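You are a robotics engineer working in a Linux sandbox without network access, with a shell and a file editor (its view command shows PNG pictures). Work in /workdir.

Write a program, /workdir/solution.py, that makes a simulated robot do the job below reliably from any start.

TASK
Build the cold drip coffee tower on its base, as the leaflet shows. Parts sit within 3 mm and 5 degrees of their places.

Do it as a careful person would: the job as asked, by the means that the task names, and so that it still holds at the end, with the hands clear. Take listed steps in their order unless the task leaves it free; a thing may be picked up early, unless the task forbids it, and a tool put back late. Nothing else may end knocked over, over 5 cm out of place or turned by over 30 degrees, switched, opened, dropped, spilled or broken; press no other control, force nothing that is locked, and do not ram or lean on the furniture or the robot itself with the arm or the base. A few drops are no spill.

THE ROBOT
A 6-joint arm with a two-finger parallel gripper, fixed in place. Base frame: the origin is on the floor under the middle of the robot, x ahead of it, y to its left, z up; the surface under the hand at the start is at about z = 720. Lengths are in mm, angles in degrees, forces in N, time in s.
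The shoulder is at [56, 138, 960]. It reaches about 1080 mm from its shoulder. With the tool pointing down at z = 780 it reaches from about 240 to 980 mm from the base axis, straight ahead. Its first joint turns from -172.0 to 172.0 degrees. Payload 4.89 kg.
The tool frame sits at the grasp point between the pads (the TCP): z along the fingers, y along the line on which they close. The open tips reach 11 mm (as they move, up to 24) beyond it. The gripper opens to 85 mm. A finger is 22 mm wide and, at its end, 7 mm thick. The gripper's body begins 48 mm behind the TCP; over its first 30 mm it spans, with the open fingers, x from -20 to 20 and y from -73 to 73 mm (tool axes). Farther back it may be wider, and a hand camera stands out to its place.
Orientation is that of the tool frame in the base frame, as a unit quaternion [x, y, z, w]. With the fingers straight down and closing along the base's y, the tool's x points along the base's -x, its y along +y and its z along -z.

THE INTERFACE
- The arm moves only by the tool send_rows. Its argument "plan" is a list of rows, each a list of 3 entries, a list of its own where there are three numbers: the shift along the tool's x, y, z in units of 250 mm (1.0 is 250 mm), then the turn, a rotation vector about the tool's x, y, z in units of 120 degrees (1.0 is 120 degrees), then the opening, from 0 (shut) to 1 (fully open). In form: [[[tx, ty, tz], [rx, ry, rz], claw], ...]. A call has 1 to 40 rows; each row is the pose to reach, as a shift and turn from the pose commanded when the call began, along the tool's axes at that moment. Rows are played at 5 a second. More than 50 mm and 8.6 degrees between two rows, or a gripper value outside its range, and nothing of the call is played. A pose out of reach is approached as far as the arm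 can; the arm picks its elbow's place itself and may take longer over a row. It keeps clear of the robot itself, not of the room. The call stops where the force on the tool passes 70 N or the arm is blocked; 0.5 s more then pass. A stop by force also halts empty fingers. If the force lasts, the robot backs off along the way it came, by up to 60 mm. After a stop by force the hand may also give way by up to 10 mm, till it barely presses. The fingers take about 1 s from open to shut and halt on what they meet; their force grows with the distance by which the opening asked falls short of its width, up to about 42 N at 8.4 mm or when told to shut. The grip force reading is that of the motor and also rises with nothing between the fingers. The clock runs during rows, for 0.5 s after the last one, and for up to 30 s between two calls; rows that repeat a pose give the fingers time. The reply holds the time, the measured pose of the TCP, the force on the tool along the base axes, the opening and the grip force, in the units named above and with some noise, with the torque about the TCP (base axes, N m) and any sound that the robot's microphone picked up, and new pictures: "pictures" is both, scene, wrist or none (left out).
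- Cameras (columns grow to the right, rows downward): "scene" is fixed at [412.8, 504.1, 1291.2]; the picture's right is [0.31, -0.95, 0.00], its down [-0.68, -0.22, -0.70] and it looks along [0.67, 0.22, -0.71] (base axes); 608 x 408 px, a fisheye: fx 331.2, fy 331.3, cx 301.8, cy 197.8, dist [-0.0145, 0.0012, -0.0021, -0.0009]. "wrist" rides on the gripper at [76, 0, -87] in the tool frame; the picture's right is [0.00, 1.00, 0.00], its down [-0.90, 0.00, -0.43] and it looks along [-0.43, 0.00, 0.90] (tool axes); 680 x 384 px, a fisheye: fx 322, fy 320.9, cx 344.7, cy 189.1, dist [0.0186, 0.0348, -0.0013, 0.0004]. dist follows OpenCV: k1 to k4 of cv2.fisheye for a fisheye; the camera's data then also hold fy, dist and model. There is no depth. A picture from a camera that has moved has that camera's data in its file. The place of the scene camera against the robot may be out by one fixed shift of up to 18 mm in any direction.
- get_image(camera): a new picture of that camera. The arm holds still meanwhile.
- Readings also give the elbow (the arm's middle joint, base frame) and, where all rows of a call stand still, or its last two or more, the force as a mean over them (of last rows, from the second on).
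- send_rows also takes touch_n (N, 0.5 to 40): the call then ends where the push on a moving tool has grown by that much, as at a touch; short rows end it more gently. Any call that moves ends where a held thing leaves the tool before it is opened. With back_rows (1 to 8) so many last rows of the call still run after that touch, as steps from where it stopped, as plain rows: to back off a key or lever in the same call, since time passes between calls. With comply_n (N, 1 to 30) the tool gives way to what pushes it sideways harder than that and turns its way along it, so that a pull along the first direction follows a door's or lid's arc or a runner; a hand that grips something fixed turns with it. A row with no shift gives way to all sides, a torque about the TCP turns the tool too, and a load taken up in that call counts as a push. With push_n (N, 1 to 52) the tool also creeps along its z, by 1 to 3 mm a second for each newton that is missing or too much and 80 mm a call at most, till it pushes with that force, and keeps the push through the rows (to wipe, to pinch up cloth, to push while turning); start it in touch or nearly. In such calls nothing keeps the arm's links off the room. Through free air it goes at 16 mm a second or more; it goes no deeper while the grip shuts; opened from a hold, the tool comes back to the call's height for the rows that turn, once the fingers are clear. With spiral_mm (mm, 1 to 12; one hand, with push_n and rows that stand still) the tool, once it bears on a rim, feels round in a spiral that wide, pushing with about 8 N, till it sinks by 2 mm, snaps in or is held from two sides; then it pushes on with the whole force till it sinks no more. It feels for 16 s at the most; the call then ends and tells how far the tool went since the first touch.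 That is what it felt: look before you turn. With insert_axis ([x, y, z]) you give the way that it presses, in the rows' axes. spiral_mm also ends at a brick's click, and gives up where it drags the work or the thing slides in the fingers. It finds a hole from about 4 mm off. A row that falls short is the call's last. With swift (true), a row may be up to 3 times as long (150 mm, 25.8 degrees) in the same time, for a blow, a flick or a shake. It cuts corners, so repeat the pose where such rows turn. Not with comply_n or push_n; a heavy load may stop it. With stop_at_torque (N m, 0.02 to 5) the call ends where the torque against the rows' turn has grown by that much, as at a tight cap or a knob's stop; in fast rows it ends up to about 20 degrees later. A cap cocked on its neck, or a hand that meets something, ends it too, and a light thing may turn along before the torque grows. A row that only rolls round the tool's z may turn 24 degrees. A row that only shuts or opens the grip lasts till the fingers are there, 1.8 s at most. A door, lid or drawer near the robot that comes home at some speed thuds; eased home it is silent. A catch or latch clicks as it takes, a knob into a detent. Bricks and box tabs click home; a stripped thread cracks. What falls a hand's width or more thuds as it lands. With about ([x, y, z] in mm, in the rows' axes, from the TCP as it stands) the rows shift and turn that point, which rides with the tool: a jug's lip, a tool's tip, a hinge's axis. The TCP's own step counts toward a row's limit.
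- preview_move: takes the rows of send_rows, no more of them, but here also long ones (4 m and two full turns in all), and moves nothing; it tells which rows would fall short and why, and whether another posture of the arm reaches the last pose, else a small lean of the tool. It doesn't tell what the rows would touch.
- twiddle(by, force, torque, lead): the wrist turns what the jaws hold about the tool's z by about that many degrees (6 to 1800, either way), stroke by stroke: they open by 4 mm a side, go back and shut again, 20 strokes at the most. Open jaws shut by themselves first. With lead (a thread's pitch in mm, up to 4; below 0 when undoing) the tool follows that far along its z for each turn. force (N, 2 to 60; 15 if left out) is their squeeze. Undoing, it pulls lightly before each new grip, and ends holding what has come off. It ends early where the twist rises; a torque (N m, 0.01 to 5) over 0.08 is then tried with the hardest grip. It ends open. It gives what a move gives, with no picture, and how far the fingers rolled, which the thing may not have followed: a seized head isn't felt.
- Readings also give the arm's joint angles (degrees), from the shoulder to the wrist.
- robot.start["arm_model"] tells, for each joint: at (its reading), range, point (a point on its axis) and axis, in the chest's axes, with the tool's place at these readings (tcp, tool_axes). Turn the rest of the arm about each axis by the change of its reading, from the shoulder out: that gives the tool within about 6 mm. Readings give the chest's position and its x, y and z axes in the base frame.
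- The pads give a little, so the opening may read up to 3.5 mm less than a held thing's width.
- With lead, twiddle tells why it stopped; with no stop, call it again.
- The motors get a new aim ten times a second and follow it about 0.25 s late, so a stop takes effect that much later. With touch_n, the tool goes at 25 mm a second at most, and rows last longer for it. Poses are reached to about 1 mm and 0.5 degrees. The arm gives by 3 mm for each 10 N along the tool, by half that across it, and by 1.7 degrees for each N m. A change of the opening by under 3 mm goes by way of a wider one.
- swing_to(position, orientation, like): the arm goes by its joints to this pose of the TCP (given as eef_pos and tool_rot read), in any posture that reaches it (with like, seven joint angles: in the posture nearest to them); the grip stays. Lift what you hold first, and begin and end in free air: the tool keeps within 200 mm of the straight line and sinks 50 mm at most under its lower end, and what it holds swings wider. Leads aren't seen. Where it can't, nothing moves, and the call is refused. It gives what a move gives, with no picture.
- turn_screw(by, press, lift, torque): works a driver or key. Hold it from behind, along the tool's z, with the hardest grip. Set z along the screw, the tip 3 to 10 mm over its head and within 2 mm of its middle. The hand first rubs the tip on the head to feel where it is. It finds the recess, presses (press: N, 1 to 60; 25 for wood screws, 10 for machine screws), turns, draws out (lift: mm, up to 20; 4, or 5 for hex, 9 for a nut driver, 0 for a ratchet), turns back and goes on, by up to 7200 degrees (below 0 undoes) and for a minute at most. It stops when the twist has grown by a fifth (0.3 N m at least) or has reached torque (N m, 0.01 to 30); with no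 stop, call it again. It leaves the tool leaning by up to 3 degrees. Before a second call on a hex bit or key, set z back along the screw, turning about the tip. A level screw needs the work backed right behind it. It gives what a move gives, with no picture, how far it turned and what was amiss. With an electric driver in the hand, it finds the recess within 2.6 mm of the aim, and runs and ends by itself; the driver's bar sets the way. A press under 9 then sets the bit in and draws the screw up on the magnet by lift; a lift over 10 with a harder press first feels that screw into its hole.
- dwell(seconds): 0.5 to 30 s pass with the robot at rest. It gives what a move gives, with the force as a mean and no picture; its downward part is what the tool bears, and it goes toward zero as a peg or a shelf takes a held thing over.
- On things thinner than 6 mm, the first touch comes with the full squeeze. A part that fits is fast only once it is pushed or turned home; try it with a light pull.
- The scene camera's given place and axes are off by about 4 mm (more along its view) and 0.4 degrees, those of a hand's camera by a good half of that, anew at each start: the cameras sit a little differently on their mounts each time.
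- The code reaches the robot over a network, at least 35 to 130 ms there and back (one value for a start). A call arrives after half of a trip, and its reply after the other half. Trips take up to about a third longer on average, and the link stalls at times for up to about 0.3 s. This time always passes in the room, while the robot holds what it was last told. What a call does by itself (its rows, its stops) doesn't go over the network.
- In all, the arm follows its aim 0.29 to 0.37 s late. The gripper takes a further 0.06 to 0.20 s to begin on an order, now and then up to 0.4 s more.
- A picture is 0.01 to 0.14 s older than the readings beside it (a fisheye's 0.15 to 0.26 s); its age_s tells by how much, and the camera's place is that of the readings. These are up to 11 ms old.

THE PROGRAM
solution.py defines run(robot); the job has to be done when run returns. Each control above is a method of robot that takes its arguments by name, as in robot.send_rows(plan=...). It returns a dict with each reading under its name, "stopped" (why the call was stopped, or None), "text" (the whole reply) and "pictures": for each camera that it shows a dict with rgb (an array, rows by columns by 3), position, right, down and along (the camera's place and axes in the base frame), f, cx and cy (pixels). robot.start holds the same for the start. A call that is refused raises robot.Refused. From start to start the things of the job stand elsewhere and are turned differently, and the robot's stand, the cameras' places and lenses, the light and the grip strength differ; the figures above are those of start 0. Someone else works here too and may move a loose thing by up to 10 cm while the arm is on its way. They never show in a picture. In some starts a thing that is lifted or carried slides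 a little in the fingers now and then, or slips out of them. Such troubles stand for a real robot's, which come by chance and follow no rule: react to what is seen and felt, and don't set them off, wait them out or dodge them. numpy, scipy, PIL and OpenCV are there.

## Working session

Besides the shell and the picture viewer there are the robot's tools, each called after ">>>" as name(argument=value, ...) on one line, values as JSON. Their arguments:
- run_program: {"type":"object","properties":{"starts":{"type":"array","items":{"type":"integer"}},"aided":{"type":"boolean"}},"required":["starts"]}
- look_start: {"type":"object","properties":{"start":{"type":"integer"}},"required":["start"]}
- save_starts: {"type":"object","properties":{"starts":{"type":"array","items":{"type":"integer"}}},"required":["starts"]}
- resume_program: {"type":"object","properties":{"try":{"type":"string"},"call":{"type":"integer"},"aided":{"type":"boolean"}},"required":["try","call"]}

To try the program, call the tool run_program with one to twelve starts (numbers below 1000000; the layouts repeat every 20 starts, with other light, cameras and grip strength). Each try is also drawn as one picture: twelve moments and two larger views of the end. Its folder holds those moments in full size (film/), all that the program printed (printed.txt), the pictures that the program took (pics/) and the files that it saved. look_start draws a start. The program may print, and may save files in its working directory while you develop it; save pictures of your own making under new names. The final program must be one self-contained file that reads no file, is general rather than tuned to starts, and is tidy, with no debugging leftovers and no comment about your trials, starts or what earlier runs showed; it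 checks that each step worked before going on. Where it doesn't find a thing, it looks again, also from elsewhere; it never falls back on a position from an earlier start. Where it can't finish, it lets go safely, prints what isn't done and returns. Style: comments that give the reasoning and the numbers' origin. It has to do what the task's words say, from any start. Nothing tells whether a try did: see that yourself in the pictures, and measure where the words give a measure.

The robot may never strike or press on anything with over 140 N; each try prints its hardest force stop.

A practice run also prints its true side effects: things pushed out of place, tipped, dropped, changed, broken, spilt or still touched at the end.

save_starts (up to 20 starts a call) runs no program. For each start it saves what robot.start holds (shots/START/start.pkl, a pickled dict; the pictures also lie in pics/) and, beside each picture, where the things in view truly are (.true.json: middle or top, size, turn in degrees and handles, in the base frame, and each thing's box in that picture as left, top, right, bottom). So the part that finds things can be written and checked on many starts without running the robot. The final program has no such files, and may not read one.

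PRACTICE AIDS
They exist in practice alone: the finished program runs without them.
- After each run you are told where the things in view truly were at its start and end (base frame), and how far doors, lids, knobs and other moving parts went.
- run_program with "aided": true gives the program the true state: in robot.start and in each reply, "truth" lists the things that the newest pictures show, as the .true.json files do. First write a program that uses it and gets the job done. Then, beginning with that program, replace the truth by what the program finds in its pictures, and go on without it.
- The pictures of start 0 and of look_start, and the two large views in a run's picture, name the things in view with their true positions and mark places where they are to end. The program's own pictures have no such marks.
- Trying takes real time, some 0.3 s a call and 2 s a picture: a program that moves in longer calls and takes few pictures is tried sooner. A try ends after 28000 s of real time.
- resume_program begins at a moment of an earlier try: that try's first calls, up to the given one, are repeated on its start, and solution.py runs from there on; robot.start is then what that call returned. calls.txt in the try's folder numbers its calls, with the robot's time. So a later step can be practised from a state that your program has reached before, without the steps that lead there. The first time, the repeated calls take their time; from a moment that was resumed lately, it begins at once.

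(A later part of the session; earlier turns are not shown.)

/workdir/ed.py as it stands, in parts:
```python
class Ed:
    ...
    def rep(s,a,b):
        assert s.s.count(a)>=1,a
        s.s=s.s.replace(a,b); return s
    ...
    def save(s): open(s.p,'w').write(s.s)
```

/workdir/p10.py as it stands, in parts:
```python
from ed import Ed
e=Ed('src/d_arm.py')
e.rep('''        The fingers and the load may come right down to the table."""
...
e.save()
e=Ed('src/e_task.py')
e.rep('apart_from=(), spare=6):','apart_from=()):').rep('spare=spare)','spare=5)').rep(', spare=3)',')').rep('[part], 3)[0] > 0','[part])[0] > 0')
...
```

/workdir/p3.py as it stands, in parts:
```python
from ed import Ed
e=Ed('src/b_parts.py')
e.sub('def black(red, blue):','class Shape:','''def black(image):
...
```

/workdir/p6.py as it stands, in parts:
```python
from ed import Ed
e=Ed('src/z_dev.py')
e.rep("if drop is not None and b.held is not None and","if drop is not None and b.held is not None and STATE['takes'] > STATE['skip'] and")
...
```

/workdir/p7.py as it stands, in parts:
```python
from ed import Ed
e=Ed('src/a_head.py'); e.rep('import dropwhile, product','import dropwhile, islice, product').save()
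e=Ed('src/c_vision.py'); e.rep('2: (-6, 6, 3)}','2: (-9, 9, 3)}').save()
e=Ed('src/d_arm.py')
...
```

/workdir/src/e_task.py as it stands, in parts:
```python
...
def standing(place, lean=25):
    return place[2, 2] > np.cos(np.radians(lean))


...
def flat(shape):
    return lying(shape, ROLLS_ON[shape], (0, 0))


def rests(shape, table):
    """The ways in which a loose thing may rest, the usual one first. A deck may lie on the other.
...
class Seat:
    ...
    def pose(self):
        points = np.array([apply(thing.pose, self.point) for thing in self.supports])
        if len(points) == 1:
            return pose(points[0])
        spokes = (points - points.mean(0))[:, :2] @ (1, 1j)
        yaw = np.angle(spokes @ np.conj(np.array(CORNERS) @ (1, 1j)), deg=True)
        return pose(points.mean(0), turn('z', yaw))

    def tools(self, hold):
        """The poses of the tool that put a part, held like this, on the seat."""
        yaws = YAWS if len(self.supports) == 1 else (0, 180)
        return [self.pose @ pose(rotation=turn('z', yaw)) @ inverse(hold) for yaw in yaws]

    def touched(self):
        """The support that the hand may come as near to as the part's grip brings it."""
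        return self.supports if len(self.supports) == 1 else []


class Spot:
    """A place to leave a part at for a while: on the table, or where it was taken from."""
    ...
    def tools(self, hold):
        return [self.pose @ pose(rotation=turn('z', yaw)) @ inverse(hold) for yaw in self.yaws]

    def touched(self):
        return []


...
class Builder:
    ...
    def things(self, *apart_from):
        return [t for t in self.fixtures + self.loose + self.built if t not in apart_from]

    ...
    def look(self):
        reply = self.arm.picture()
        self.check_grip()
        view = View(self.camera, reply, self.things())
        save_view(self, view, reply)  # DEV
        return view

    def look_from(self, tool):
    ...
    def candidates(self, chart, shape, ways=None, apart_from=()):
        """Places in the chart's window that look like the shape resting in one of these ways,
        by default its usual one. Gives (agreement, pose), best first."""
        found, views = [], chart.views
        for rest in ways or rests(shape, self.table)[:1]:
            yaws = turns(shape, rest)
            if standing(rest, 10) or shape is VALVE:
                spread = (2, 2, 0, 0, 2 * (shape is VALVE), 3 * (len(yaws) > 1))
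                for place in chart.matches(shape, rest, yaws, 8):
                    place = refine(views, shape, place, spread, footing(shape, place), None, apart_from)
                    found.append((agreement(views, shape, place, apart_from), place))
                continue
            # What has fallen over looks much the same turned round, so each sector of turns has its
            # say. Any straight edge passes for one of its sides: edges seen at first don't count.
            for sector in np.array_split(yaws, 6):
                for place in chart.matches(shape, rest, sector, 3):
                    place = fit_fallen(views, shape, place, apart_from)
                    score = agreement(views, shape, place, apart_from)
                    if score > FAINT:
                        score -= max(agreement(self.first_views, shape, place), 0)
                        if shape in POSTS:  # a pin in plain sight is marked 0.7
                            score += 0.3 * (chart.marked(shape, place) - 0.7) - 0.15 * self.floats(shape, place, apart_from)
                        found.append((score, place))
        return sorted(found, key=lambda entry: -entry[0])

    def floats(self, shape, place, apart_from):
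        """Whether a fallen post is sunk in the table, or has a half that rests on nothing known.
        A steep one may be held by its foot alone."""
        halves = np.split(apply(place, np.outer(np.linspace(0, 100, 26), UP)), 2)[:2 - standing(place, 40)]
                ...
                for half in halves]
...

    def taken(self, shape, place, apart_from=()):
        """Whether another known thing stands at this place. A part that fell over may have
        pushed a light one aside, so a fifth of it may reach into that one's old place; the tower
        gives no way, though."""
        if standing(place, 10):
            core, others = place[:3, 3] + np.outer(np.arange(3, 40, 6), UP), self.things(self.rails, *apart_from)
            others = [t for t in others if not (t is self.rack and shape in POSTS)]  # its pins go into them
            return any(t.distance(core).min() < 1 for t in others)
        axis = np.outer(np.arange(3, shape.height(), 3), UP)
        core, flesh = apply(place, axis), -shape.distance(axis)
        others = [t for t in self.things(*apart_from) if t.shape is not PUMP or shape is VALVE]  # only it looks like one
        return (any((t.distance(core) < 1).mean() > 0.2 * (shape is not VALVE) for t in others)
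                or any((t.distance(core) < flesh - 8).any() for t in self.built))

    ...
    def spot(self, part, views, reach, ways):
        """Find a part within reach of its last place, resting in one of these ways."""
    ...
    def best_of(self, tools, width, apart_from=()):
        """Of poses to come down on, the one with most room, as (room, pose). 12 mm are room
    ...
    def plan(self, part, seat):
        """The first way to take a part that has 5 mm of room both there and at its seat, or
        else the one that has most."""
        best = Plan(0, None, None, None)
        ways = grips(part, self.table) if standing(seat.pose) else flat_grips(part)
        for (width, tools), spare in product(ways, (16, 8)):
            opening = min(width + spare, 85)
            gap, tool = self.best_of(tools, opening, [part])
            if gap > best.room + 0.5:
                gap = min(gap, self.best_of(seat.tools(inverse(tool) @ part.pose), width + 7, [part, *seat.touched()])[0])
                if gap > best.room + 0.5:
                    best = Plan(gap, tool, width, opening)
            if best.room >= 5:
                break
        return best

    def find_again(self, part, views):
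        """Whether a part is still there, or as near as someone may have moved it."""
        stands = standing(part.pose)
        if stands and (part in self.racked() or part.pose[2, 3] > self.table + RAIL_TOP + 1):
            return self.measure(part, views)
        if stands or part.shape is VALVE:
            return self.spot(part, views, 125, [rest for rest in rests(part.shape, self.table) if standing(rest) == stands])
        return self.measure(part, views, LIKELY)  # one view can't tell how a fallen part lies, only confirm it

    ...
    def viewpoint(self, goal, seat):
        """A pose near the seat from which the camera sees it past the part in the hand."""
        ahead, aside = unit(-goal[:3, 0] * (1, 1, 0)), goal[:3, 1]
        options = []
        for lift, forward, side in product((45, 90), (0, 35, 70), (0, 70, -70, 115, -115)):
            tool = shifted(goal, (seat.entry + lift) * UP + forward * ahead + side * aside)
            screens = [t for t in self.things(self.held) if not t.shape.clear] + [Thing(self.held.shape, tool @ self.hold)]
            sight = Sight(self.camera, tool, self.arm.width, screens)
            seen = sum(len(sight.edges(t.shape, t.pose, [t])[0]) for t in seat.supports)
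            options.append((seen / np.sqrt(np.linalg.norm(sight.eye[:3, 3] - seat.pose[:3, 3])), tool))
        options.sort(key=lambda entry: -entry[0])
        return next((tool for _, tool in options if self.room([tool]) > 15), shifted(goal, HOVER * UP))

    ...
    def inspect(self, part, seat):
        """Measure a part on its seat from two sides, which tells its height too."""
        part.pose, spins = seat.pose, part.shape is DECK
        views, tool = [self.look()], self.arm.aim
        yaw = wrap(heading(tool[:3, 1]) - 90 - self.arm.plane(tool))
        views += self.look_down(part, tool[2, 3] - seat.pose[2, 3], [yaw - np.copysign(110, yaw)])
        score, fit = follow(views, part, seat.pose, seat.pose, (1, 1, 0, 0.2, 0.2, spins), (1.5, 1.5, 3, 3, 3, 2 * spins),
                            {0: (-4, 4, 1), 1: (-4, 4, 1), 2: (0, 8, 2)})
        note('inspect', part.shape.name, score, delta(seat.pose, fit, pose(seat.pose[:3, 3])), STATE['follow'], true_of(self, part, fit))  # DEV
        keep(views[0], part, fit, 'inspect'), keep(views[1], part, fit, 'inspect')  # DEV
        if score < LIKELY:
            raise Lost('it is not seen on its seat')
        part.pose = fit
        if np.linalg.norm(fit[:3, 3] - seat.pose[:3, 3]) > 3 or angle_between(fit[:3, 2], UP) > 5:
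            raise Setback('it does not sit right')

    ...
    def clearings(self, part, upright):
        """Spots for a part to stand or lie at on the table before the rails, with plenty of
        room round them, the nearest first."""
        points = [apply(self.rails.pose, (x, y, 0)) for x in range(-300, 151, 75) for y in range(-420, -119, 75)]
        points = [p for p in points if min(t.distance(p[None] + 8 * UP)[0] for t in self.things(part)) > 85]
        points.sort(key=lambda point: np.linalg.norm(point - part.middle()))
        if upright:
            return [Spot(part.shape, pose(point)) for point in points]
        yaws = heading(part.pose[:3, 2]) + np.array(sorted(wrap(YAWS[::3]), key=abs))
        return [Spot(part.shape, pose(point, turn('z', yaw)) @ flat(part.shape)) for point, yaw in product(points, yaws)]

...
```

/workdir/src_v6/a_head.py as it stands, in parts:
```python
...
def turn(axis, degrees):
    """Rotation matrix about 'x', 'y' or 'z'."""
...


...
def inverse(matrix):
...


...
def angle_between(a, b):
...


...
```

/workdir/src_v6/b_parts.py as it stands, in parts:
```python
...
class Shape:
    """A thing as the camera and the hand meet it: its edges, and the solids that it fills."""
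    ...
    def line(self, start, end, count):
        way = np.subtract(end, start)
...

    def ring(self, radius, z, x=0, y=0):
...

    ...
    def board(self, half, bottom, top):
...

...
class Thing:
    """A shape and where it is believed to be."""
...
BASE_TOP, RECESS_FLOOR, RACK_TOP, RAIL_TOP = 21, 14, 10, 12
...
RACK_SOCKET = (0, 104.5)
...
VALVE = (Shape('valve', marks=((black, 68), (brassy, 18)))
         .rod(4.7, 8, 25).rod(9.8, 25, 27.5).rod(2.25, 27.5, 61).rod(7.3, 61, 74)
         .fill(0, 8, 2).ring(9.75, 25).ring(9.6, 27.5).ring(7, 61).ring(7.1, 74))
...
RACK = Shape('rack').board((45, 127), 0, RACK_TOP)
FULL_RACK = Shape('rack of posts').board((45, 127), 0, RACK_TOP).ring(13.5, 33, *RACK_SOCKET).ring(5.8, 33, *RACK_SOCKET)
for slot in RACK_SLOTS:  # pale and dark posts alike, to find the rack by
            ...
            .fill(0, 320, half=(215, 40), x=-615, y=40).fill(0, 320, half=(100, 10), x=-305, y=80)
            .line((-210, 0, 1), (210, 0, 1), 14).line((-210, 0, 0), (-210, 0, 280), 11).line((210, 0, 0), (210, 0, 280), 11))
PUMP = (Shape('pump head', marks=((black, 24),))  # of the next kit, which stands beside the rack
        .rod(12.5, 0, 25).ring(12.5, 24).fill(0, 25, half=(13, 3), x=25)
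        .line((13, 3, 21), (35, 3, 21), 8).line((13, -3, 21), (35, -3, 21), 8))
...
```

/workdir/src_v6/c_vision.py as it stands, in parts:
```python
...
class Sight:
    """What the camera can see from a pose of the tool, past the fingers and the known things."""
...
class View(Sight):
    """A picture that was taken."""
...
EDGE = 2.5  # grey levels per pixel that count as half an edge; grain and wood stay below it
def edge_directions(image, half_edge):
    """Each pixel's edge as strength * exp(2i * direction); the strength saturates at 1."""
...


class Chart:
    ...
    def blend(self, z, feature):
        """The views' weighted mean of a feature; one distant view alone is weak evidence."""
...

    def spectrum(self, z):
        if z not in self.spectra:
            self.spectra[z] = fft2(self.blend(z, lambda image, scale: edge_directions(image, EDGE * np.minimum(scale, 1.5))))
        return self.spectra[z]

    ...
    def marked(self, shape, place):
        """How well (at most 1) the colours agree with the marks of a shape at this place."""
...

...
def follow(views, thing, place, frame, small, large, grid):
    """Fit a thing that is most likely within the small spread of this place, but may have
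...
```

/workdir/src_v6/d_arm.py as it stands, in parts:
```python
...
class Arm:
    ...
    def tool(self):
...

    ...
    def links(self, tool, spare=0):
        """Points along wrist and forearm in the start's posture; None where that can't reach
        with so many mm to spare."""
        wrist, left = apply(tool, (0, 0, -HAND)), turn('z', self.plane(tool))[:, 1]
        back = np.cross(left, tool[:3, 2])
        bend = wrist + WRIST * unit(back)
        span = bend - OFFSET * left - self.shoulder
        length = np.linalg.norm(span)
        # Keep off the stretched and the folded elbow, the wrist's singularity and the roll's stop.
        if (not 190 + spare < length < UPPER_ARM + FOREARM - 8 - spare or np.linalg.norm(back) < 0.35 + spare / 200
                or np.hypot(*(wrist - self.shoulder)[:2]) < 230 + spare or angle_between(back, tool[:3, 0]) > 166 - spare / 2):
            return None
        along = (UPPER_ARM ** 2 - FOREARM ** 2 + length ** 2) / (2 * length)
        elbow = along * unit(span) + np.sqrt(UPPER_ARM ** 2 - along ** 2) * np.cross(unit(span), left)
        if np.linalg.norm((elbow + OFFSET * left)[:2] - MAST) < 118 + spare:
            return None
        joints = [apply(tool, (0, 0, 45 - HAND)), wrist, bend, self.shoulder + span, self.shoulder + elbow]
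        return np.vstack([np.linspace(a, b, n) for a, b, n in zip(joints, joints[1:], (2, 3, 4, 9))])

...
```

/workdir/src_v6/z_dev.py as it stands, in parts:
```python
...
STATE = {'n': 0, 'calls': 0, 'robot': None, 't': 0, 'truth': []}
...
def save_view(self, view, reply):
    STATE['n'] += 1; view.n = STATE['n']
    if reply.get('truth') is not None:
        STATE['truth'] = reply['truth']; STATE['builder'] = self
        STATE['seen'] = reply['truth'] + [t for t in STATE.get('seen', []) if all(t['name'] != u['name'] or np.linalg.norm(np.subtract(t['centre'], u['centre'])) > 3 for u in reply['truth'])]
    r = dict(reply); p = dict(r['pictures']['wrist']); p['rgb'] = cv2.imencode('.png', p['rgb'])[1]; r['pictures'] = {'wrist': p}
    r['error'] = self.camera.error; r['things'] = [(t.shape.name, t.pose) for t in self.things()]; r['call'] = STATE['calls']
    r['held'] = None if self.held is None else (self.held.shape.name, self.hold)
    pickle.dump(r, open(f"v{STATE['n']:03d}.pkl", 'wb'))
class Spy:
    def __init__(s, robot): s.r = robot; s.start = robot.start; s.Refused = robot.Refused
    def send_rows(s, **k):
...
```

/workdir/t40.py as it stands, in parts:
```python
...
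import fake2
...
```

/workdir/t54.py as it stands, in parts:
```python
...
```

```bash
cd /workdir && python3 - <<'E'
from ed import Ed
s=open('src/a_head.py').read().rstrip('\n')+'\n'; open('src/a_head.py','w').write(s)
e=Ed('src/b_parts.py')
e.rep('''FULL_RACK = Shape('rack of posts').board((45, 127), 0, RACK_TOP).ring(13.5, 33, *RACK_SOCKET).ring(5.8, 33, *RACK_SOCKET)''',
'''FULL_RACK = (Shape('rack of posts').board((45, 127), 0, RACK_TOP)
             .ring(13.5, 33, *RACK_SOCKET).ring(5.8, 33, *RACK_SOCKET))''')
e.rep('''            .line((-210, 0, 1), (210, 0, 1), 14).line((-210, 0, 0), (-210, 0, 280), 11).line((210, 0, 0), (210, 0, 280), 11))''',
'''            .line((-210, 0, 1), (210, 0, 1), 14)
            .line((-210, 0, 0), (-210, 0, 280), 11).line((210, 0, 0), (210, 0, 280), 11))''')
e.save()
e=Ed('src/c_vision.py')
e.rep('''            self.spectra[z] = fft2(self.blend(z, lambda image, scale: edge_directions(image, EDGE * np.minimum(scale, 1.5))))''',
'''            edges = self.blend(z, lambda image, scale: edge_directions(image, EDGE * np.minimum(scale, 1.5)))
            self.spectra[z] = fft2(edges)''')
e.save()
e=Ed('src/d_arm.py')
e.rep('''                or np.hypot(*(wrist - self.shoulder)[:2]) < 230 + spare or angle_between(back, tool[:3, 0]) > 166 - spare / 2):''',
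'''                or np.hypot(*(wrist - self.shoulder)[:2]) < 230 + spare
                or angle_between(back, tool[:3, 0]) > 166 - spare / 2):''')
e.save()
e=Ed('src/e_task.py')
e.rep('''                            score += 0.3 * (chart.marked(shape, place) - 0.7) - 0.15 * self.floats(shape, place, apart_from)''',
'''                            score += 0.3 * (chart.marked(shape, place) - 0.7)
                            score -= 0.15 * self.floats(shape, place, apart_from)''')
e.rep('''        others = [t for t in self.things(*apart_from) if t.shape is not PUMP or shape is VALVE]  # only it looks like one''',
'''        # A pump head may be mistaken for the valve, but for nothing else.
        others = [t for t in self.things(*apart_from) if t.shape is not PUMP or shape is VALVE]''')
e.rep('''                gap = min(gap, self.best_of(seat.tools(inverse(tool) @ part.pose), width + 7, [part, *seat.touched()])[0])''',
'''                goals = seat.tools(inverse(tool) @ part.pose)
                gap = min(gap, self.best_of(goals, width + 7, [part, *seat.touched()])[0])''')
e.rep('''            return self.spot(part, views, 125, [rest for rest in rests(part.shape, self.table) if standing(rest) == stands])''',
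'''            ways = [rest for rest in rests(part.shape, self.table) if standing(rest) == stands]
            return self.spot(part, views, 125, ways)''')
e.rep('''            screens = [t for t in self.things(self.held) if not t.shape.clear] + [Thing(self.held.shape, tool @ self.hold)]
            sight = Sight(self.camera, tool, self.arm.width, screens)''','''            sight = Sight(self.camera, tool, self.arm.width, [*opaque, Thing(self.held.shape, tool @ self.hold)])''')
e.rep('''        options = []
        for lift, forward, side in''','''        opaque, options = [t for t in self.things(self.held) if not t.shape.clear], []
        for lift, forward, side in''')
e.rep('''        score, fit = follow(views, part, seat.pose, seat.pose, (1, 1, 0, 0.2, 0.2, spins), (1.5, 1.5, 3, 3, 3, 2 * spins),
                            {0: (-4, 4, 1), 1: (-4, 4, 1), 2: (0, 8, 2)})''','''        score, fit = follow(views, part, seat.pose, seat.pose,
                            (1, 1, 0, 0.2, 0.2, spins), (1.5, 1.5, 3, 3, 3, 2 * spins),
                            {0: (-4, 4, 1), 1: (-4, 4, 1), 2: (0, 8, 2)})''')
e.rep('''        return [Spot(part.shape, pose(point, turn('z', yaw)) @ flat(part.shape)) for point, yaw in product(points, yaws)]''',
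'''        return [Spot(part.shape, pose(point, turn('z', yaw)) @ flat(part.shape)) for point in points for yaw in yaws]''')
e.rep('''        view = View(self.camera, reply, self.things())
        save_view(self, view, reply)  # DEV
        return view
''','''        return save_view(self, View(self.camera, reply, self.things()), reply)  # DEV
        return View(self.camera, reply, self.things())
''')
e.save()
e=Ed('src/z_dev.py')
e.rep('''    pickle.dump(r, open(f"v{STATE['n']:03d}.pkl", 'wb'))
''','''    pickle.dump(r, open(f"v{STATE['n']:03d}.pkl", 'wb'))
    return view
''')
e.save()
E
./build.sh final; awk 'length>120{print FILENAME":"NR": "length}' solution.py; timeout 500 python3 t49.py "range(0,3)" 2>&1 | tail -8; cat fake2.py | head -40
```

```text
0 start80 ok t14 [(15, 'p45 gap31')]
1 start81 ok t21 [(15, 'p-20 gap7'), (16, 'p45 gap31')]
2 start82 ok t16 [(6, 'p0 gap6'), (7, 'p-8 gap36'), (13, 'p0 gap6'), (15, 'p0 gap7'), (16, 'p45 gap31')]
# offline: plan the recovery of randomly lying parts in saved states
from lib import *
from dv import *
import lib,os
class R:
    def __init__(s,st): s.start=st; s.p=reading_pose(st); s.n=0; s.w=85
    def preview_move(s,plan): assert len(plan)<=40; return dict(text='every row is in reach')
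    def send_rows(s,plan,**k):
        prev=np.eye(4); assert len(plan)<=40
        for t,r,c in plan:
            m=pose(np.array(t)*250,spin(np.array(r)*120)); dd=inverse(prev)@m; prev=m
            assert np.linalg.norm(dd[:3,3])<50 and np.linalg.norm(rotvec(dd))<8.6,(dd,)
        s.p=s.p@m; s.n+=len(plan)+2.5; s.w=c*85 if c>0 else s.gw
        return dict(stopped=None,eef_pos=s.p[:3,3],tool_rot=Rotation.from_matrix(s.p[:3,:3]).as_quat(),width=s.w)
S=shapes(); ORDER=[GLASS,CORK]+4*[PALE_POST]+[DECK,CHAMBER,SPREADER]+4*[DARK_POST]+[DECK,RESERVOIR,VALVE,LID]
def make(d,k):
    st=L(f'shots/{int(d.split("start")[1])%20}/start.pkl'); r=R(st); b=Builder(r); s=L(f'{d}/state{k:02d}.pkl')
    for n in ('fixtures','loose','built'): setattr(b,n,[Thing(S[a],p) for a,p in s[n]])
    b.base,b.socket,b.rack,b.rails=b.built[0],*b.fixtures[:3]; b.table=s['table']
    b.look=lambda:None; b.spot=lambda *a,**k:True; b.measure=lambda *a,**k:True; b.check_hold=lambda:None
    def ins(goal,seat,tries): b.go(shifted(goal,(seat.entry+5)*UP)); b.go(goal); return True
    b.insert=ins; ap=b.approach; b.out=[]
    def c(part,seat):
        o=ap(part,seat); r.gw=o.width-1.5; yaw=heading(o.tool[:3,1])-90
        b.out.append(f'p{round(rotvec(down(yaw).T@o.tool[:3,:3])[1])} gap{o.room:.0f}'); return o
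    b.approach=c
    return b
if __name__=='__main__':
  rng=np.random.default_rng(int(sys.argv[1])); dirs=sorted(glob.glob('runs/01[34]_*')); steps=eval(sys.argv[3])
  for i in range(int(sys.argv[2])):
    d=dirs[rng.integers(len(dirs))]; k=int(rng.choice(steps))
    if not os.path.exists(f'{d}/state{k:02d}.pkl'): continue
    b=make(d,k); part=b.next_part(ORDER[k]); home=part.pose[:3,3]*(1,1,0)
    ways=[w for w in rests(part.shape,b.table) if not standing(w)]
    for _ in range(500):
        p=pose(home+np.r_[rng.normal(0,55,2),0],turn('z',rng.uniform(0,360)))@ways[rng.integers(len(ways))]
        H=np.vstack([apply(p,part.shape.hull()*(1,1,0)+z*UP) for z in np.arange(14,part.shape.height()-12,6)]) if part.shape in POSTS else apply(p,part.shape.hull())
        gap=min(t.distance(H).min() for t in b.things(part))
        low=apply(p,part.shape.hull())[:,2].min()-b.table
        if gap>-0.5 and (low<1 and abs(p[2,2]-ways[0][2,2])<1e-3 or gap<1.5 or part.shape not in POSTS): break
```

```bash
cd /workdir && timeout 280 python3 t54.py | head -4; timeout 280 python3 t40.py; cmp lib.py solution.py && md5sum solution.py && cp solution.py final_a.py
```

```text
[('deck', array([790., 423., 732.]))]
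True [688.4 465.9 742. ] -43.66180510660895
93 True [688.6 466.  742. ]
94 True [688.7 465.7 742. ]
[540.13 475.29 789.82] 20.79070441521778 15.13441801071167 True True [541.24 474.6  786.22]
True [519. 482. 734.] True [519.04 482.11 732.63] 86.43616227224007
22e15747c8f90cae904d6eb9c7e7c0a0  solution.py
```

>>> run_program(starts=[104,105,106,107,108,109,110,111,112,113,114,115], aided=false)

```text
start 104: the program ran to its end; ended at 1022 s after 538 calls; force stops 0; side effects: none; picture: runs/021_start104/film.png
truly, at the start (base frame, mm): tower base middle [558.0, 256.0, 737.0], turned -36.0 degrees; pale post middle [283.0, 430.0, 786.0], turned -42.0 degrees; pale post middle [356.0, 434.0, 786.0], turned -42.0 degrees; pale post middle [352.0, 508.0, 786.0], turned -42.0 degrees; pale post middle [425.0, 512.0, 786.0], turned -42.0 degrees; holed deck middle [571.0, 458.0, 737.0], turned -46.0 degrees; dark post middle [321.0, 395.0, 786.0], turned -42.0 degrees; dark post middle [317.0, 469.0, 786.0], turned -42.0 degrees; dark post middle [391.0, 473.0, 786.0], turned -42.0 degrees; dark post middle [387.0, 546.0, 786.0], turned -42.0 degrees; holed deck middle [679.0, 346.0, 737.0], turned -46.0 degrees; catch glass middle [421.0, 315.0, 753.0], turned -74.0 degrees; cork ring middle [663.0, 173.0, 727.0], turned -47.0 degrees; coffee chamber middle [587.0, 92.0, 758.0], turned -169.0 degrees; drip spreader middle [449.0, 420.0, 740.0], turned -42.0 degrees; water reservoir middle [772.0, 206.0, 757.0], turned 82.0 degrees
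truly, at the end (base frame, mm): tower base middle [559.0, 256.0, 737.0], turned -36.0 degrees; pale post middle [575.0, 194.0, 797.0], turned -19.0 degrees; pale post middle [494.0, 253.0, 797.0], turned -30.0 degrees; holed deck middle [559.0, 256.0, 834.0], turned 144.0 degrees; dark post middle [574.0, 194.0, 895.0], turned -75.0 degrees; dark post middle [494.0, 252.0, 895.0], turned -75.0 degrees; dark post middle [623.0, 258.0, 895.0], turned -75.0 degrees; dark post middle [542.0, 317.0, 895.0], turned -75.0 degrees; holed deck middle [558.0, 255.0, 944.0], turned 144.0 degrees; catch glass middle [559.0, 255.0, 767.0], turned -86.0 degrees; coffee chamber middle [559.0, 256.0, 863.0], turned -153.0 degrees; drip spreader middle [560.0, 257.0, 894.0], turned -51.0 degrees; water reservoir middle [558.0, 255.0, 974.0], turned 96.0 degrees; walnut lid middle [558.0, 255.0, 1019.0], turned 162.0 degrees; shelf rest middle [625.0, 402.0, 726.0], turned -46.0 degrees
deck: it slipped out of the fingers; trying again
The tower is built.

start 105: the program ran to its end; ended at 962 s after 526 calls; force stops 0; side effects: none; picture: runs/021_start105/film.png
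truly, at the start (base frame, mm): tower base middle [633.0, 156.0, 737.0], turned -39.0 degrees; pale post middle [400.0, 296.0, 786.0], turned -45.0 degrees; pale post middle [474.0, 296.0, 786.0], turned -45.0 degrees; pale post middle [474.0, 369.0, 786.0], turned -45.0 degrees; pale post middle [547.0, 369.0, 786.0], turned -45.0 degrees; holed deck middle [672.0, 348.0, 737.0], turned -51.0 degrees; dark post middle [437.0, 259.0, 786.0], turned -45.0 degrees; dark post middle [437.0, 332.0, 786.0], turned -45.0 degrees; dark post middle [511.0, 332.0, 786.0], turned -45.0 degrees; dark post middle [511.0, 406.0, 786.0], turned -45.0 degrees; holed deck middle [771.0, 227.0, 737.0], turned -51.0 degrees; catch glass middle [779.0, 43.0, 753.0], turned -97.0 degrees; cork ring middle [593.0, -19.0, 727.0], turned 114.0 degrees; coffee chamber middle [476.0, 193.0, 758.0], turned -42.0 degrees; drip spreader middle [499.0, 115.0, 740.0], turned 60.0 degrees; water reservoir middle [632.0, -112.0, 757.0], turned 113.0 degrees
truly, at the end (base frame, mm): tower base middle [633.0, 156.0, 737.0], turned -39.0 degrees; pale post middle [619.0, 218.0, 797.0], turned -30.0 degrees; pale post middle [569.0, 156.0, 797.0], turned -45.0 degrees; pale post middle [697.0, 155.0, 797.0], turned -45.0 degrees; holed deck middle [634.0, 155.0, 834.0], turned -39.0 degrees; dark post middle [569.0, 156.0, 895.0], turned -59.0 degrees; dark post middle [647.0, 93.0, 895.0], turned -75.0 degrees; dark post middle [698.0, 156.0, 895.0], turned -75.0 degrees; dark post middle [619.0, 218.0, 895.0], turned -60.0 degrees; holed deck middle [634.0, 156.0, 944.0], turned 141.0 degrees; catch glass middle [634.0, 155.0, 767.0], turned -97.0 degrees; coffee chamber middle [634.0, 155.0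, 863.0], turned -38.0 degrees; water reservoir middle [634.0, 156.0, 974.0], turned 146.0 degrees; drip valve middle [633.0, 156.0, 966.0], turned -27.0 degrees; walnut lid middle [633.0, 156.0, 1019.0], turned 169.0 degrees; shelf rest middle [722.0, 287.0, 726.0], turned -51.0 degrees
The tower is built.

start 106: the program ran to its end; ended at 1064 s after 573 calls; force stops 0; side effects: none; picture: runs/021_start106/film.png
truly, at the start (base frame, mm): tower base middle [442.0, 223.0, 737.0], turned 44.0 degrees; pale post middle [318.0, 508.0, 786.0], turned -59.0 degrees; pale post middle [390.0, 490.0, 786.0], turned -59.0 degrees; pale post middle [408.0, 561.0, 786.0], turned -59.0 degrees; pale post middle [479.0, 543.0, 786.0], turned -59.0 degrees; holed deck middle [652.0, 522.0, 737.0], turned -45.0 degrees; dark post middle [345.0, 463.0, 786.0], turned -59.0 degrees; dark post middle [363.0, 534.0, 786.0], turned -59.0 degrees; dark post middle [434.0, 516.0, 786.0], turned -59.0 degrees; dark post middle [453.0, 587.0, 786.0], turned -59.0 degrees; holed deck middle [762.0, 412.0, 737.0], turned -45.0 degrees; catch glass middle [701.0, 291.0, 753.0], turned 93.0 degrees; cork ring middle [626.0, 191.0, 727.0], turned -17.0 degrees; coffee chamber middle [570.0, 113.0, 758.0], turned 49.0 degrees; drip spreader middle [581.0, 722.0, 740.0], turned 145.0 degrees; water reservoir middle [598.0, 351.0, 757.0], turned 0.0 degrees
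truly, at the end (base frame, mm): tower base middle [442.0, 223.0, 737.0], turned 44.0 degrees; pale post middle [451.0, 286.0, 797.0], turned -120.0 degrees; pale post middle [506.0, 228.0, 797.0], turned -120.0 degrees; pale post middle [378.0, 217.0, 797.0], turned -120.0 degrees; holed deck middle [442.0, 222.0, 834.0], turned -136.0 degrees; dark post middle [450.0, 287.0, 895.0], turned -90.0 degrees; dark post middle [378.0, 218.0, 895.0], turned -90.0 degrees; dark post middle [506.0, 228.0, 895.0], turned -90.0 degrees; holed deck middle [442.0, 224.0, 944.0], turned -137.0 degrees; coffee chamber middle [443.0, 223.0, 863.0], turned 64.0 degrees; water reservoir middle [442.0, 223.0, 974.0], turned 0.0 degrees; drip valve middle [442.0, 223.0, 966.0], turned 76.0 degrees; walnut lid middle [441.0, 222.0, 1019.0], turned 30.0 degrees
The tower is built.

start 107: the program ran to its end; ended at 1045 s after 562 calls; force stops 0; side effects: none; picture: runs/021_start107/film.png
truly, at the start (base frame, mm): tower base middle [536.0, 287.0, 737.0], turned -41.0 degrees; pale post middle [220.0, 356.0, 786.0], turned -35.0 degrees; pale post middle [292.0, 369.0, 786.0], turned -35.0 degrees; pale post middle [279.0, 441.0, 786.0], turned -35.0 degrees; pale post middle [351.0, 454.0, 786.0], turned -35.0 degrees; holed deck middle [533.0, 489.0, 737.0], turned -44.0 degrees; dark post middle [263.0, 326.0, 786.0], turned -35.0 degrees; dark post middle [249.0, 399.0, 786.0], turned -35.0 degrees; dark post middle [322.0, 412.0, 786.0], turned -35.0 degrees; dark post middle [309.0, 484.0, 786.0], turned -35.0 degrees; holed deck middle [645.0, 380.0, 737.0], turned -44.0 degrees; catch glass middle [701.0, 62.0, 753.0], turned -17.0 degrees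; cork ring middle [741.0, 279.0, 727.0], turned -152.0 degrees; coffee chamber middle [463.0, 134.0, 758.0], turned -2.0 degrees; drip spreader middle [338.0, 197.0, 740.0], turned 132.0 degrees; water reservoir middle [634.0, 140.0, 757.0], turned 30.0 degrees
truly, at the end (base frame, mm): tower base middle [536.0, 287.0, 737.0], turned -41.0 degrees; pale post middle [472.0, 290.0, 797.0], turned -30.0 degrees; pale post middle [525.0, 351.0, 797.0], turned -30.0 degrees; pale post middle [600.0, 284.0, 797.0], turned -30.0 degrees; holed deck middle [536.0, 287.0, 834.0], turned 139.0 degrees; dark post middle [473.0, 290.0, 895.0], turned -60.0 degrees; dark post middle [547.0, 224.0, 895.0], turned -60.0 degrees; dark post middle [524.0, 351.0, 895.0], turned -45.0 degrees; dark post middle [601.0, 284.0, 895.0], turned -75.0 degrees; holed deck middle [536.0, 287.0, 944.0], turned 139.0 degrees; catch glass middle [535.0, 288.0, 767.0], turned -2.0 degrees; coffee chamber middle [535.0, 287.0, 863.0], turned 13.0 degrees; drip spreader middle [535.0, 286.0, 894.0], turned 133.0 degrees; water reservoir middle [535.0, 287.0, 974.0], turned 45.0 degrees; drip valve middle [534.0, 287.0, 966.0], turned 117.0 degrees; walnut lid middle [534.0, 287.0, 1019.0], turned -5.0 degrees
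The tower is built.

start 108: the program ran to its end; ended at 1061 s after 542 calls; force stops 0; side effects: none; picture: runs/021_start108/film.png
truly, at the start (base frame, mm): tower base middle [420.0, 309.0, 737.0], turned -51.0 degrees; pale post middle [227.0, 390.0, 786.0], turned -29.0 degrees; pale post middle [298.0, 410.0, 786.0], turned -29.0 degrees; pale post middle [278.0, 481.0, 786.0], turned -29.0 degrees; pale post middle [349.0, 501.0, 786.0], turned -29.0 degrees; holed deck middle [511.0, 451.0, 737.0], turned -45.0 degrees; dark post middle [272.0, 365.0, 786.0], turned -29.0 degrees; dark post middle [252.0, 436.0, 786.0], turned -29.0 degrees; dark post middle [323.0, 455.0, 786.0], turned -29.0 degrees; dark post middle [303.0, 526.0, 786.0], turned -29.0 degrees; holed deck middle [621.0, 341.0, 737.0], turned -45.0 degrees; catch glass middle [530.0, 215.0, 753.0], turned 77.0 degrees; cork ring middle [651.0, 168.0, 727.0], turned -98.0 degrees; coffee chamber middle [319.0, 146.0, 758.0], turned 116.0 degrees; drip spreader middle [253.0, 263.0, 740.0], turned 147.0 degrees; water reservoir middle [490.0, 102.0, 757.0], turned -120.0 degrees
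truly, at the end (base frame, mm): tower base middle [420.0, 309.0, 737.0], turned -51.0 degrees; pale post middle [358.0, 323.0, 797.0], turned -15.0 degrees; pale post middle [419.0, 373.0, 797.0], turned -15.0 degrees; holed deck middle [419.0, 309.0, 834.0], turned 129.0 degrees; dark post middle [419.0, 373.0, 895.0], turned -45.0 degrees; dark post middle [420.0, 245.0, 895.0], turned -60.0 degrees; dark post middle [482.0, 295.0, 895.0], turned -60.0 degrees; dark post middle [358.0, 323.0, 895.0], turned -45.0 degrees; holed deck middle [419.0, 309.0, 944.0], turned -51.0 degrees; catch glass middle [420.0, 309.0, 767.0], turned 92.0 degrees; coffee chamber middle [419.0, 309.0, 863.0], turned -125.0 degrees; drip spreader middle [419.0, 309.0, 894.0], turned 147.0 degrees; water reservoir middle [420.0, 310.0, 974.0], turned -91.0 degrees; drip valve middle [419.0, 310.0, 966.0], turned 87.0 degrees; walnut lid middle [420.0, 309.0, 1019.0], turned -18.0 degrees; shelf rest middle [566.0, 396.0, 726.0], turned -45.0 degrees
The tower is built.

start 109: the program ran to its end; ended at 1083 s after 576 calls; force stops 0; side effects: none; picture: runs/021_start109/film.png
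truly, at the start (base frame, mm): tower base middle [577.0, 294.0, 737.0], turned 43.0 degrees; pale post middle [339.0, 460.0, 786.0], turned -42.0 degrees; pale post middle [412.0, 464.0, 786.0], turned -42.0 degrees; pale post middle [408.0, 537.0, 786.0], turned -42.0 degrees; pale post middle [482.0, 541.0, 786.0], turned -42.0 degrees; holed deck middle [617.0, 486.0, 737.0], turned -45.0 degrees; dark post middle [377.0, 425.0, 786.0], turned -42.0 degrees; dark post middle [373.0, 499.0, 786.0], turned -42.0 degrees; dark post middle [447.0, 502.0, 786.0], turned -42.0 degrees; dark post middle [443.0, 576.0, 786.0], turned -42.0 degrees; holed deck middle [727.0, 376.0, 737.0], turned -45.0 degrees; catch glass middle [595.0, 47.0, 753.0], turned -17.0 degrees; cork ring middle [710.0, 113.0, 727.0], turned -25.0 degrees; coffee chamber middle [411.0, 212.0, 758.0], turned 87.0 degrees; drip spreader middle [423.0, 362.0, 740.0], turned 170.0 degrees; water reservoir middle [683.0, 218.0, 757.0], turned 53.0 degrees
truly, at the end (base frame, mm): tower base middle [577.0, 294.0, 737.0], turned 43.0 degrees; pale post middle [513.0, 289.0, 797.0], turned -30.0 degrees; pale post middle [568.0, 231.0, 797.0], turned -30.0 degrees; pale post middle [586.0, 358.0, 797.0], turned -30.0 degrees; holed deck middle [577.0, 294.0, 834.0], turned -137.0 degrees; dark post middle [641.0, 299.0, 895.0], turned -59.0 degrees; dark post middle [567.0, 231.0, 895.0], turned -75.0 degrees; dark post middle [585.0, 358.0, 895.0], turned -60.0 degrees; dark post middle [513.0, 290.0, 895.0], turned -76.0 degrees; holed deck middle [576.0, 295.0, 944.0], turned 43.0 degrees; catch glass middle [577.0, 296.0, 767.0], turned 12.0 degrees; coffee chamber middle [577.0, 294.0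, 863.0], turned 87.0 degrees; drip spreader middle [577.0, 294.0, 894.0], turned -176.0 degrees; water reservoir middle [576.0, 294.0, 974.0], turned -22.0 degrees; drip valve middle [576.0, 294.0, 967.0], turned 94.0 degrees; walnut lid middle [575.0, 294.0, 1020.0], turned 149.0 degrees
The tower is built.

start 110: the program ran to its end; ended at 992 s after 529 calls; force stops 0; side effects: none; picture: runs/021_start110/film.png
truly, at the start (base frame, mm): tower base middle [464.0, 304.0, 737.0], turned -45.0 degrees; pale post middle [247.0, 475.0, 786.0], turned -45.0 degrees; pale post middle [320.0, 475.0, 786.0], turned -45.0 degrees; pale post middle [320.0, 548.0, 786.0], turned -45.0 degrees; pale post middle [394.0, 548.0, 786.0], turned -45.0 degrees; holed deck middle [590.0, 422.0, 737.0], turned -45.0 degrees; dark post middle [283.0, 438.0, 786.0], turned -45.0 degrees; dark post middle [283.0, 511.0, 786.0], turned -45.0 degrees; dark post middle [357.0, 511.0, 786.0], turned -45.0 degrees; dark post middle [357.0, 585.0, 786.0], turned -45.0 degrees; holed deck middle [700.0, 312.0, 737.0], turned -45.0 degrees; catch glass middle [600.0, 251.0, 753.0], turned 95.0 degrees; cork ring middle [584.0, 41.0, 727.0], turned 36.0 degrees; coffee chamber middle [282.0, 294.0, 758.0], turned 23.0 degrees; drip spreader middle [395.0, 457.0, 740.0], turned -147.0 degrees; water reservoir middle [448.0, 103.0, 757.0], turned 123.0 degrees
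truly, at the end (base frame, mm): tower base middle [464.0, 304.0, 737.0], turned -45.0 degrees; pale post middle [471.0, 240.0, 797.0], turned -120.0 degrees; pale post middle [457.0, 367.0, 797.0], turned -108.0 degrees; pale post middle [400.0, 310.0, 797.0], turned -105.0 degrees; pale post middle [528.0, 296.0, 797.0], turned -120.0 degrees; holed deck middle [464.0, 304.0, 834.0], turned -45.0 degrees; dark post middle [471.0, 240.0, 895.0], turned -66.0 degrees; dark post middle [400.0, 311.0, 895.0], turned -75.0 degrees; dark post middle [528.0, 296.0, 895.0], turned -75.0 degrees; dark post middle [457.0, 368.0, 895.0], turned -60.0 degrees; holed deck middle [464.0, 303.0, 944.0], turned -45.0 degrees; catch glass middle [464.0, 304.0, 767.0], turned 95.0 degrees; cork ring middle [464.0, 304.0, 801.0], turned 66.0 degrees; coffee chamber middle [464.0, 303.0, 863.0], turned 8.0 degrees; drip spreader middle [464.0, 304.0, 894.0], turned 153.0 degrees; water reservoir middle [465.0, 304.0, 974.0], turned 138.0 degrees
The tower is built.

start 111: the program ran to its end; ended at 1353 s after 653 calls; force stops 0; side effects: none; picture: runs/021_start111/film.png
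truly, at the start (base frame, mm): tower base middle [627.0, 356.0, 737.0], turned -40.0 degrees; pale post middle [377.0, 550.0, 786.0], turned -58.0 degrees; pale post middle [449.0, 533.0, 786.0], turned -58.0 degrees; pale post middle [466.0, 605.0, 786.0], turned -58.0 degrees; pale post middle [537.0, 588.0, 786.0], turned -58.0 degrees; holed deck middle [675.0, 543.0, 737.0], turned -41.0 degrees; dark post middle [405.0, 506.0, 786.0], turned -58.0 degrees; dark post middle [421.0, 578.0, 786.0], turned -58.0 degrees; dark post middle [493.0, 561.0, 786.0], turned -58.0 degrees; dark post middle [510.0, 632.0, 786.0], turned -58.0 degrees; holed deck middle [793.0, 441.0, 737.0], turned -41.0 degrees; catch glass middle [694.0, 118.0, 753.0], turned -165.0 degrees; cork ring middle [477.0, 279.0, 727.0], turned -39.0 degrees; coffee chamber middle [376.0, 387.0, 758.0], turned -72.0 degrees; drip spreader middle [490.0, 411.0, 740.0], turned -28.0 degrees; water reservoir middle [540.0, 137.0, 757.0], turned 163.0 degrees
truly, at the end (base frame, mm): tower base middle [627.0, 356.0, 737.0], turned -40.0 degrees; pale post middle [615.0, 418.0, 797.0], turned -114.0 degrees; pale post middle [563.0, 357.0, 797.0], turned -115.0 degrees; holed deck middle [626.0, 355.0, 834.0], turned -40.0 degrees; dark post middle [639.0, 292.0, 895.0], turned -90.0 degrees; dark post middle [563.0, 357.0, 895.0], turned -75.0 degrees; dark post middle [691.0, 353.0, 895.0], turned -90.0 degrees; dark post middle [615.0, 419.0, 895.0], turned -72.0 degrees; holed deck middle [627.0, 355.0, 944.0], turned -41.0 degrees; catch glass middle [628.0, 355.0, 767.0], turned 51.0 degrees; coffee chamber middle [626.0, 355.0, 863.0], turned -87.0 degrees; drip spreader middle [626.0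, 355.0, 894.0], turned -43.0 degrees; water reservoir middle [627.0, 355.0, 974.0], turned -178.0 degrees; drip valve middle [626.0, 355.0, 966.0], turned 94.0 degrees; walnut lid middle [627.0, 355.0, 1019.0], turned 151.0 degrees; shelf rest middle [734.0, 492.0, 726.0], turned -41.0 degrees
catch glass: it slipped out of the fingers; trying again
catch glass: it slipped out of the fingers; trying again
pale post: it slipped out of the fingers; trying again
valve: it slipped out of the fingers; trying again
The tower is built.

start 112: the program ran to its end; ended at 2143 s after 1598 calls; force stops 0; side effects: none; picture: runs/021_start112/film.png
truly, at the start (base frame, mm): tower base middle [518.0, 76.0, 737.0], turned 47.0 degrees; pale post middle [442.0, 387.0, 786.0], turned -57.0 degrees; pale post middle [514.0, 372.0, 786.0], turned -57.0 degrees; pale post middle [529.0, 444.0, 786.0], turned -57.0 degrees; pale post middle [601.0, 430.0, 786.0], turned -57.0 degrees; holed deck middle [723.0, 380.0, 737.0], turned -45.0 degrees; dark post middle [471.0, 344.0, 786.0], turned -57.0 degrees; dark post middle [485.0, 416.0, 786.0], turned -57.0 degrees; dark post middle [557.0, 401.0, 786.0], turned -57.0 degrees; dark post middle [572.0, 473.0, 786.0], turned -57.0 degrees; holed deck middle [833.0, 270.0, 737.0], turned -45.0 degrees; catch glass middle [742.0, 111.0, 753.0], turned 1.0 degrees; cork ring middle [722.0, -65.0, 727.0], turned -29.0 degrees; coffee chamber middle [396.0, 228.0, 758.0], turned 112.0 degrees; drip spreader middle [561.0, 245.0, 740.0], turned -60.0 degrees; water reservoir middle [678.0, 204.0, 757.0], turned -58.0 degrees
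truly, at the end (base frame, mm): tower base middle [518.0, 76.0, 737.0], turned 47.0 degrees; pale post middle [455.0, 67.0, 797.0], turned -58.0 degrees; pale post middle [523.0, 140.0, 797.0], turned -51.0 degrees; pale post middle [582.0, 85.0, 797.0], turned -41.0 degrees; holed deck middle [723.0, 380.0, 737.0], turned -45.0 degrees; dark post middle [524.0, 140.0, 896.0], turned -75.0 degrees; dark post middle [513.0, 11.0, 896.0], turned -93.0 degrees; dark post middle [455.0, 67.0, 896.0], turned -105.0 degrees; dark post middle [572.0, 473.0, 786.0], turned -57.0 degrees; holed deck middle [518.0, 76.0, 834.0], turned -134.0 degrees; catch glass middle [519.0, 77.0, 767.0], turned 1.0 degrees; coffee chamber middle [518.0, 77.0, 863.0], turned 96.0 degrees; drip spreader middle [517.0, 77.0, 894.0], turned -76.0 degrees; water reservoir middle [678.0, 204.0, 757.0], turned -58.0 degrees; drip valve middle [634.0, 342.0, 729.0], turned -141.0 degrees; walnut lid middle [832.0, 49.0, 734.0], turned 178.0 degrees
dark post: it does not go in; trying again
dark post: it does not sit right; trying again
dark post: it does not sit right; trying again
dark post: it does not sit right; trying again
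dark post: it does not go in; trying again
dark post: it does not sit right; trying again
dark post: it does not go in; trying again
dark post: it does not sit right; trying again
dark post: it does not go in; trying again
dark post: it does not sit right; trying again
dark post: it does not go in; trying again
dark post: it does not go in; trying again
Stopped: the dark post could not be fitted. Not fitted: dark post, dark post, upper deck, reservoir, valve, lid.

start 113: the program ran to its end; ended at 969 s after 526 calls; force stops 0; side effects: none; picture: runs/021_start113/film.png
truly, at the start (base frame, mm): tower base middle [489.0, 274.0, 737.0], turned -47.0 degrees; pale post middle [185.0, 371.0, 786.0], turned -60.0 degrees; pale post middle [256.0, 352.0, 786.0], turned -60.0 degrees; pale post middle [275.0, 423.0, 786.0], turned -60.0 degrees; pale post middle [346.0, 404.0, 786.0], turned -60.0 degrees; holed deck middle [546.0, 416.0, 737.0], turned -45.0 degrees; dark post middle [211.0, 326.0, 786.0], turned -60.0 degrees; dark post middle [230.0, 397.0, 786.0], turned -60.0 degrees; dark post middle [301.0, 378.0, 786.0], turned -60.0 degrees; dark post middle [320.0, 449.0, 786.0], turned -60.0 degrees; holed deck middle [656.0, 305.0, 737.0], turned -45.0 degrees; catch glass middle [483.0, 76.0, 753.0], turned 164.0 degrees; cork ring middle [558.0, 29.0, 727.0], turned -136.0 degrees; coffee chamber middle [375.0, 220.0, 758.0], turned 126.0 degrees; drip spreader middle [424.0, 137.0, 740.0], turned 14.0 degrees; water reservoir middle [733.0, 208.0, 757.0], turned -158.0 degrees
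truly, at the end (base frame, mm): tower base middle [489.0, 274.0, 737.0], turned -47.0 degrees; pale post middle [425.0, 283.0, 797.0], turned -120.0 degrees; pale post middle [483.0, 337.0, 797.0], turned -105.0 degrees; holed deck middle [488.0, 274.0, 834.0], turned -47.0 degrees; dark post middle [494.0, 209.0, 895.0], turned 0.0 degrees; dark post middle [425.0, 283.0, 895.0], turned -90.0 degrees; dark post middle [483.0, 337.0, 895.0], turned -76.0 degrees; dark post middle [552.0, 264.0, 895.0], turned -90.0 degrees; holed deck middle [488.0, 274.0, 944.0], turned -47.0 degrees; coffee chamber middle [488.0, 273.0, 863.0], turned 126.0 degrees; water reservoir middle [489.0, 274.0, 974.0], turned -143.0 degrees; drip valve middle [488.0, 274.0, 966.0], turned 117.0 degrees; walnut lid middle [488.0, 274.0, 1019.0], turned -164.0 degrees; shelf rest middle [601.0, 361.0, 726.0], turned -45.0 degrees; tower leaflet middle [712.0, 488.0, 853.0], turned -45.0 degrees
The tower is built.

start 114: the program ran to its end; ended at 1002 s after 504 calls; force stops 0; side effects: none; picture: runs/021_start114/film.png
truly, at the start (base frame, mm): tower base middle [685.0, 314.0, 737.0], turned 9.0 degrees; pale post middle [478.0, 492.0, 786.0], turned -42.0 degrees; pale post middle [552.0, 496.0, 786.0], turned -42.0 degrees; pale post middle [548.0, 570.0, 786.0], turned -42.0 degrees; pale post middle [621.0, 574.0, 786.0], turned -42.0 degrees; holed deck middle [723.0, 522.0, 737.0], turned -45.0 degrees; dark post middle [517.0, 457.0, 786.0], turned -42.0 degrees; dark post middle [513.0, 531.0, 786.0], turned -42.0 degrees; dark post middle [586.0, 535.0, 786.0], turned -42.0 degrees; dark post middle [582.0, 608.0, 786.0], turned -42.0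 degrees; holed deck middle [833.0, 412.0, 737.0], turned -45.0 degrees; catch glass middle [896.0, 256.0, 753.0], turned 170.0 degrees; cork ring middle [628.0, 50.0, 727.0], turned -60.0 degrees; coffee chamber middle [406.0, 407.0, 758.0], turned -57.0 degrees; drip spreader middle [482.0, 351.0, 740.0], turned -166.0 degrees; water reservoir middle [793.0, 208.0, 757.0], turned 115.0 degrees
truly, at the end (base frame, mm): tower base middle [685.0, 314.0, 737.0], turned 9.0 degrees; pale post middle [629.0, 346.0, 797.0], turned -30.0 degrees; pale post middle [641.0, 267.0, 797.0], turned -30.0 degrees; pale post middle [728.0, 362.0, 797.0], turned -30.0 degrees; holed deck middle [685.0, 314.0, 834.0], turned -171.0 degrees; dark post middle [641.0, 267.0, 895.0], turned -60.0 degrees; dark post middle [740.0, 282.0, 895.0], turned -60.0 degrees; dark post middle [728.0, 362.0, 895.0], turned -60.0 degrees; dark post middle [629.0, 347.0, 895.0], turned -60.0 degrees; holed deck middle [684.0, 314.0, 944.0], turned -171.0 degrees; coffee chamber middle [685.0, 314.0, 863.0], turned -71.0 degrees; water reservoir middle [685.0, 314.0, 974.0], turned 131.0 degrees; drip valve middle [685.0, 314.0, 966.0], turned 116.0 degrees; walnut lid middle [685.0, 314.0, 1019.0], turned -120.0 degrees; shelf rest middle [778.0, 467.0, 726.0], turned -45.0 degrees
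The tower is built.

start 115: the program ran to its end; ended at 1095 s after 558 calls; force stops 0; side effects: none; picture: runs/021_start115/film.png
truly, at the start (base frame, mm): tower base middle [764.0, 273.0, 737.0], turned 147.0 degrees; pale post middle [514.0, 453.0, 786.0], turned -47.0 degrees; pale post middle [587.0, 451.0, 786.0], turned -47.0 degrees; pale post middle [590.0, 524.0, 786.0], turned -47.0 degrees; pale post middle [663.0, 522.0, 786.0], turned -47.0 degrees; holed deck middle [793.0, 451.0, 737.0], turned -45.0 degrees; dark post middle [549.0, 415.0, 786.0], turned -47.0 degrees; dark post middle [552.0, 489.0, 786.0], turned -47.0 degrees; dark post middle [625.0, 486.0, 786.0], turned -47.0 degrees; dark post middle [628.0, 560.0, 786.0], turned -47.0 degrees; holed deck middle [904.0, 341.0, 737.0], turned -45.0 degrees; catch glass middle [566.0, 254.0, 753.0], turned -154.0 degrees; coffee chamber middle [462.0, 314.0, 758.0], turned -69.0 degrees; drip spreader middle [658.0, 396.0, 740.0], turned -89.0 degrees; drip valve middle [640.0, 638.0, 731.0], turned -144.0 degrees; walnut lid middle [896.0, 127.0, 734.0], turned -139.0 degrees
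truly, at the end (base frame, mm): tower base middle [764.0, 273.0, 737.0], turned 147.0 degrees; pale post middle [744.0, 334.0, 797.0], turned -30.0 degrees; pale post middle [700.0, 267.0, 797.0], turned -30.0 degrees; holed deck middle [764.0, 273.0, 944.0], turned -34.0 degrees; dark post middle [784.0, 211.0, 896.0], turned -75.0 degrees; dark post middle [699.0, 267.0, 895.0], turned -61.0 degrees; dark post middle [828.0, 279.0, 895.0], turned -62.0 degrees; dark post middle [744.0, 334.0, 895.0], turned -63.0 degrees; holed deck middle [763.0, 273.0, 834.0], turned -33.0 degrees; catch glass middle [765.0, 273.0, 767.0], turned -154.0 degrees; coffee chamber middle [763.0, 273.0, 863.0], turned -86.0 degrees; drip spreader middle [763.0, 273.0, 894.0], turned -104.0 degrees; water reservoir middle [764.0, 272.0, 974.0], turned -132.0 degrees; drip valve middle [764.0, 273.0, 966.0], turned 71.0 degrees; walnut lid middle [764.0, 273.0, 1019.0], turned -124.0 degrees; shelf rest middle [849.0, 396.0, 726.0], turned -45.0 degrees
dark post: it slipped out of the fingers; trying again
The tower is built.
```

```bash
cd /workdir && md5sum solution.py final_a.py && ls runs/021_start112 runs/021_start112/pics | head -30; ls runs/021_start112/pics | wc -l; wc -l runs/021_start112/calls.txt; sed -n 1,5p runs/021_start112/calls.txt | cut -c1-300
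```

```text
22e15747c8f90cae904d6eb9c7e7c0a0  solution.py
22e15747c8f90cae904d6eb9c7e7c0a0  final_a.py
runs/021_start112:
calls.txt
film
film.png
pics
printed.txt
solution.py

runs/021_start112/pics:
000_scene.json
000_scene.png
000_wrist.json
000_wrist.png
003_wrist.json
003_wrist.png
007_wrist.json
007_wrist.png
011_wrist.json
011_wrist.png
014_wrist.json
014_wrist.png
018_wrist.json
018_wrist.png
021_wrist.json
021_wrist.png
025_wrist.json
025_wrist.png
029_wrist.json
029_wrist.png
033_wrist.json
412
1598 runs/021_start112/calls.txt
1 0.1 s preview_move
2 4.0 s send_rows
3 4.9 s send_rows
4 5.0 s preview_move
5 7.8 s send_rows
```

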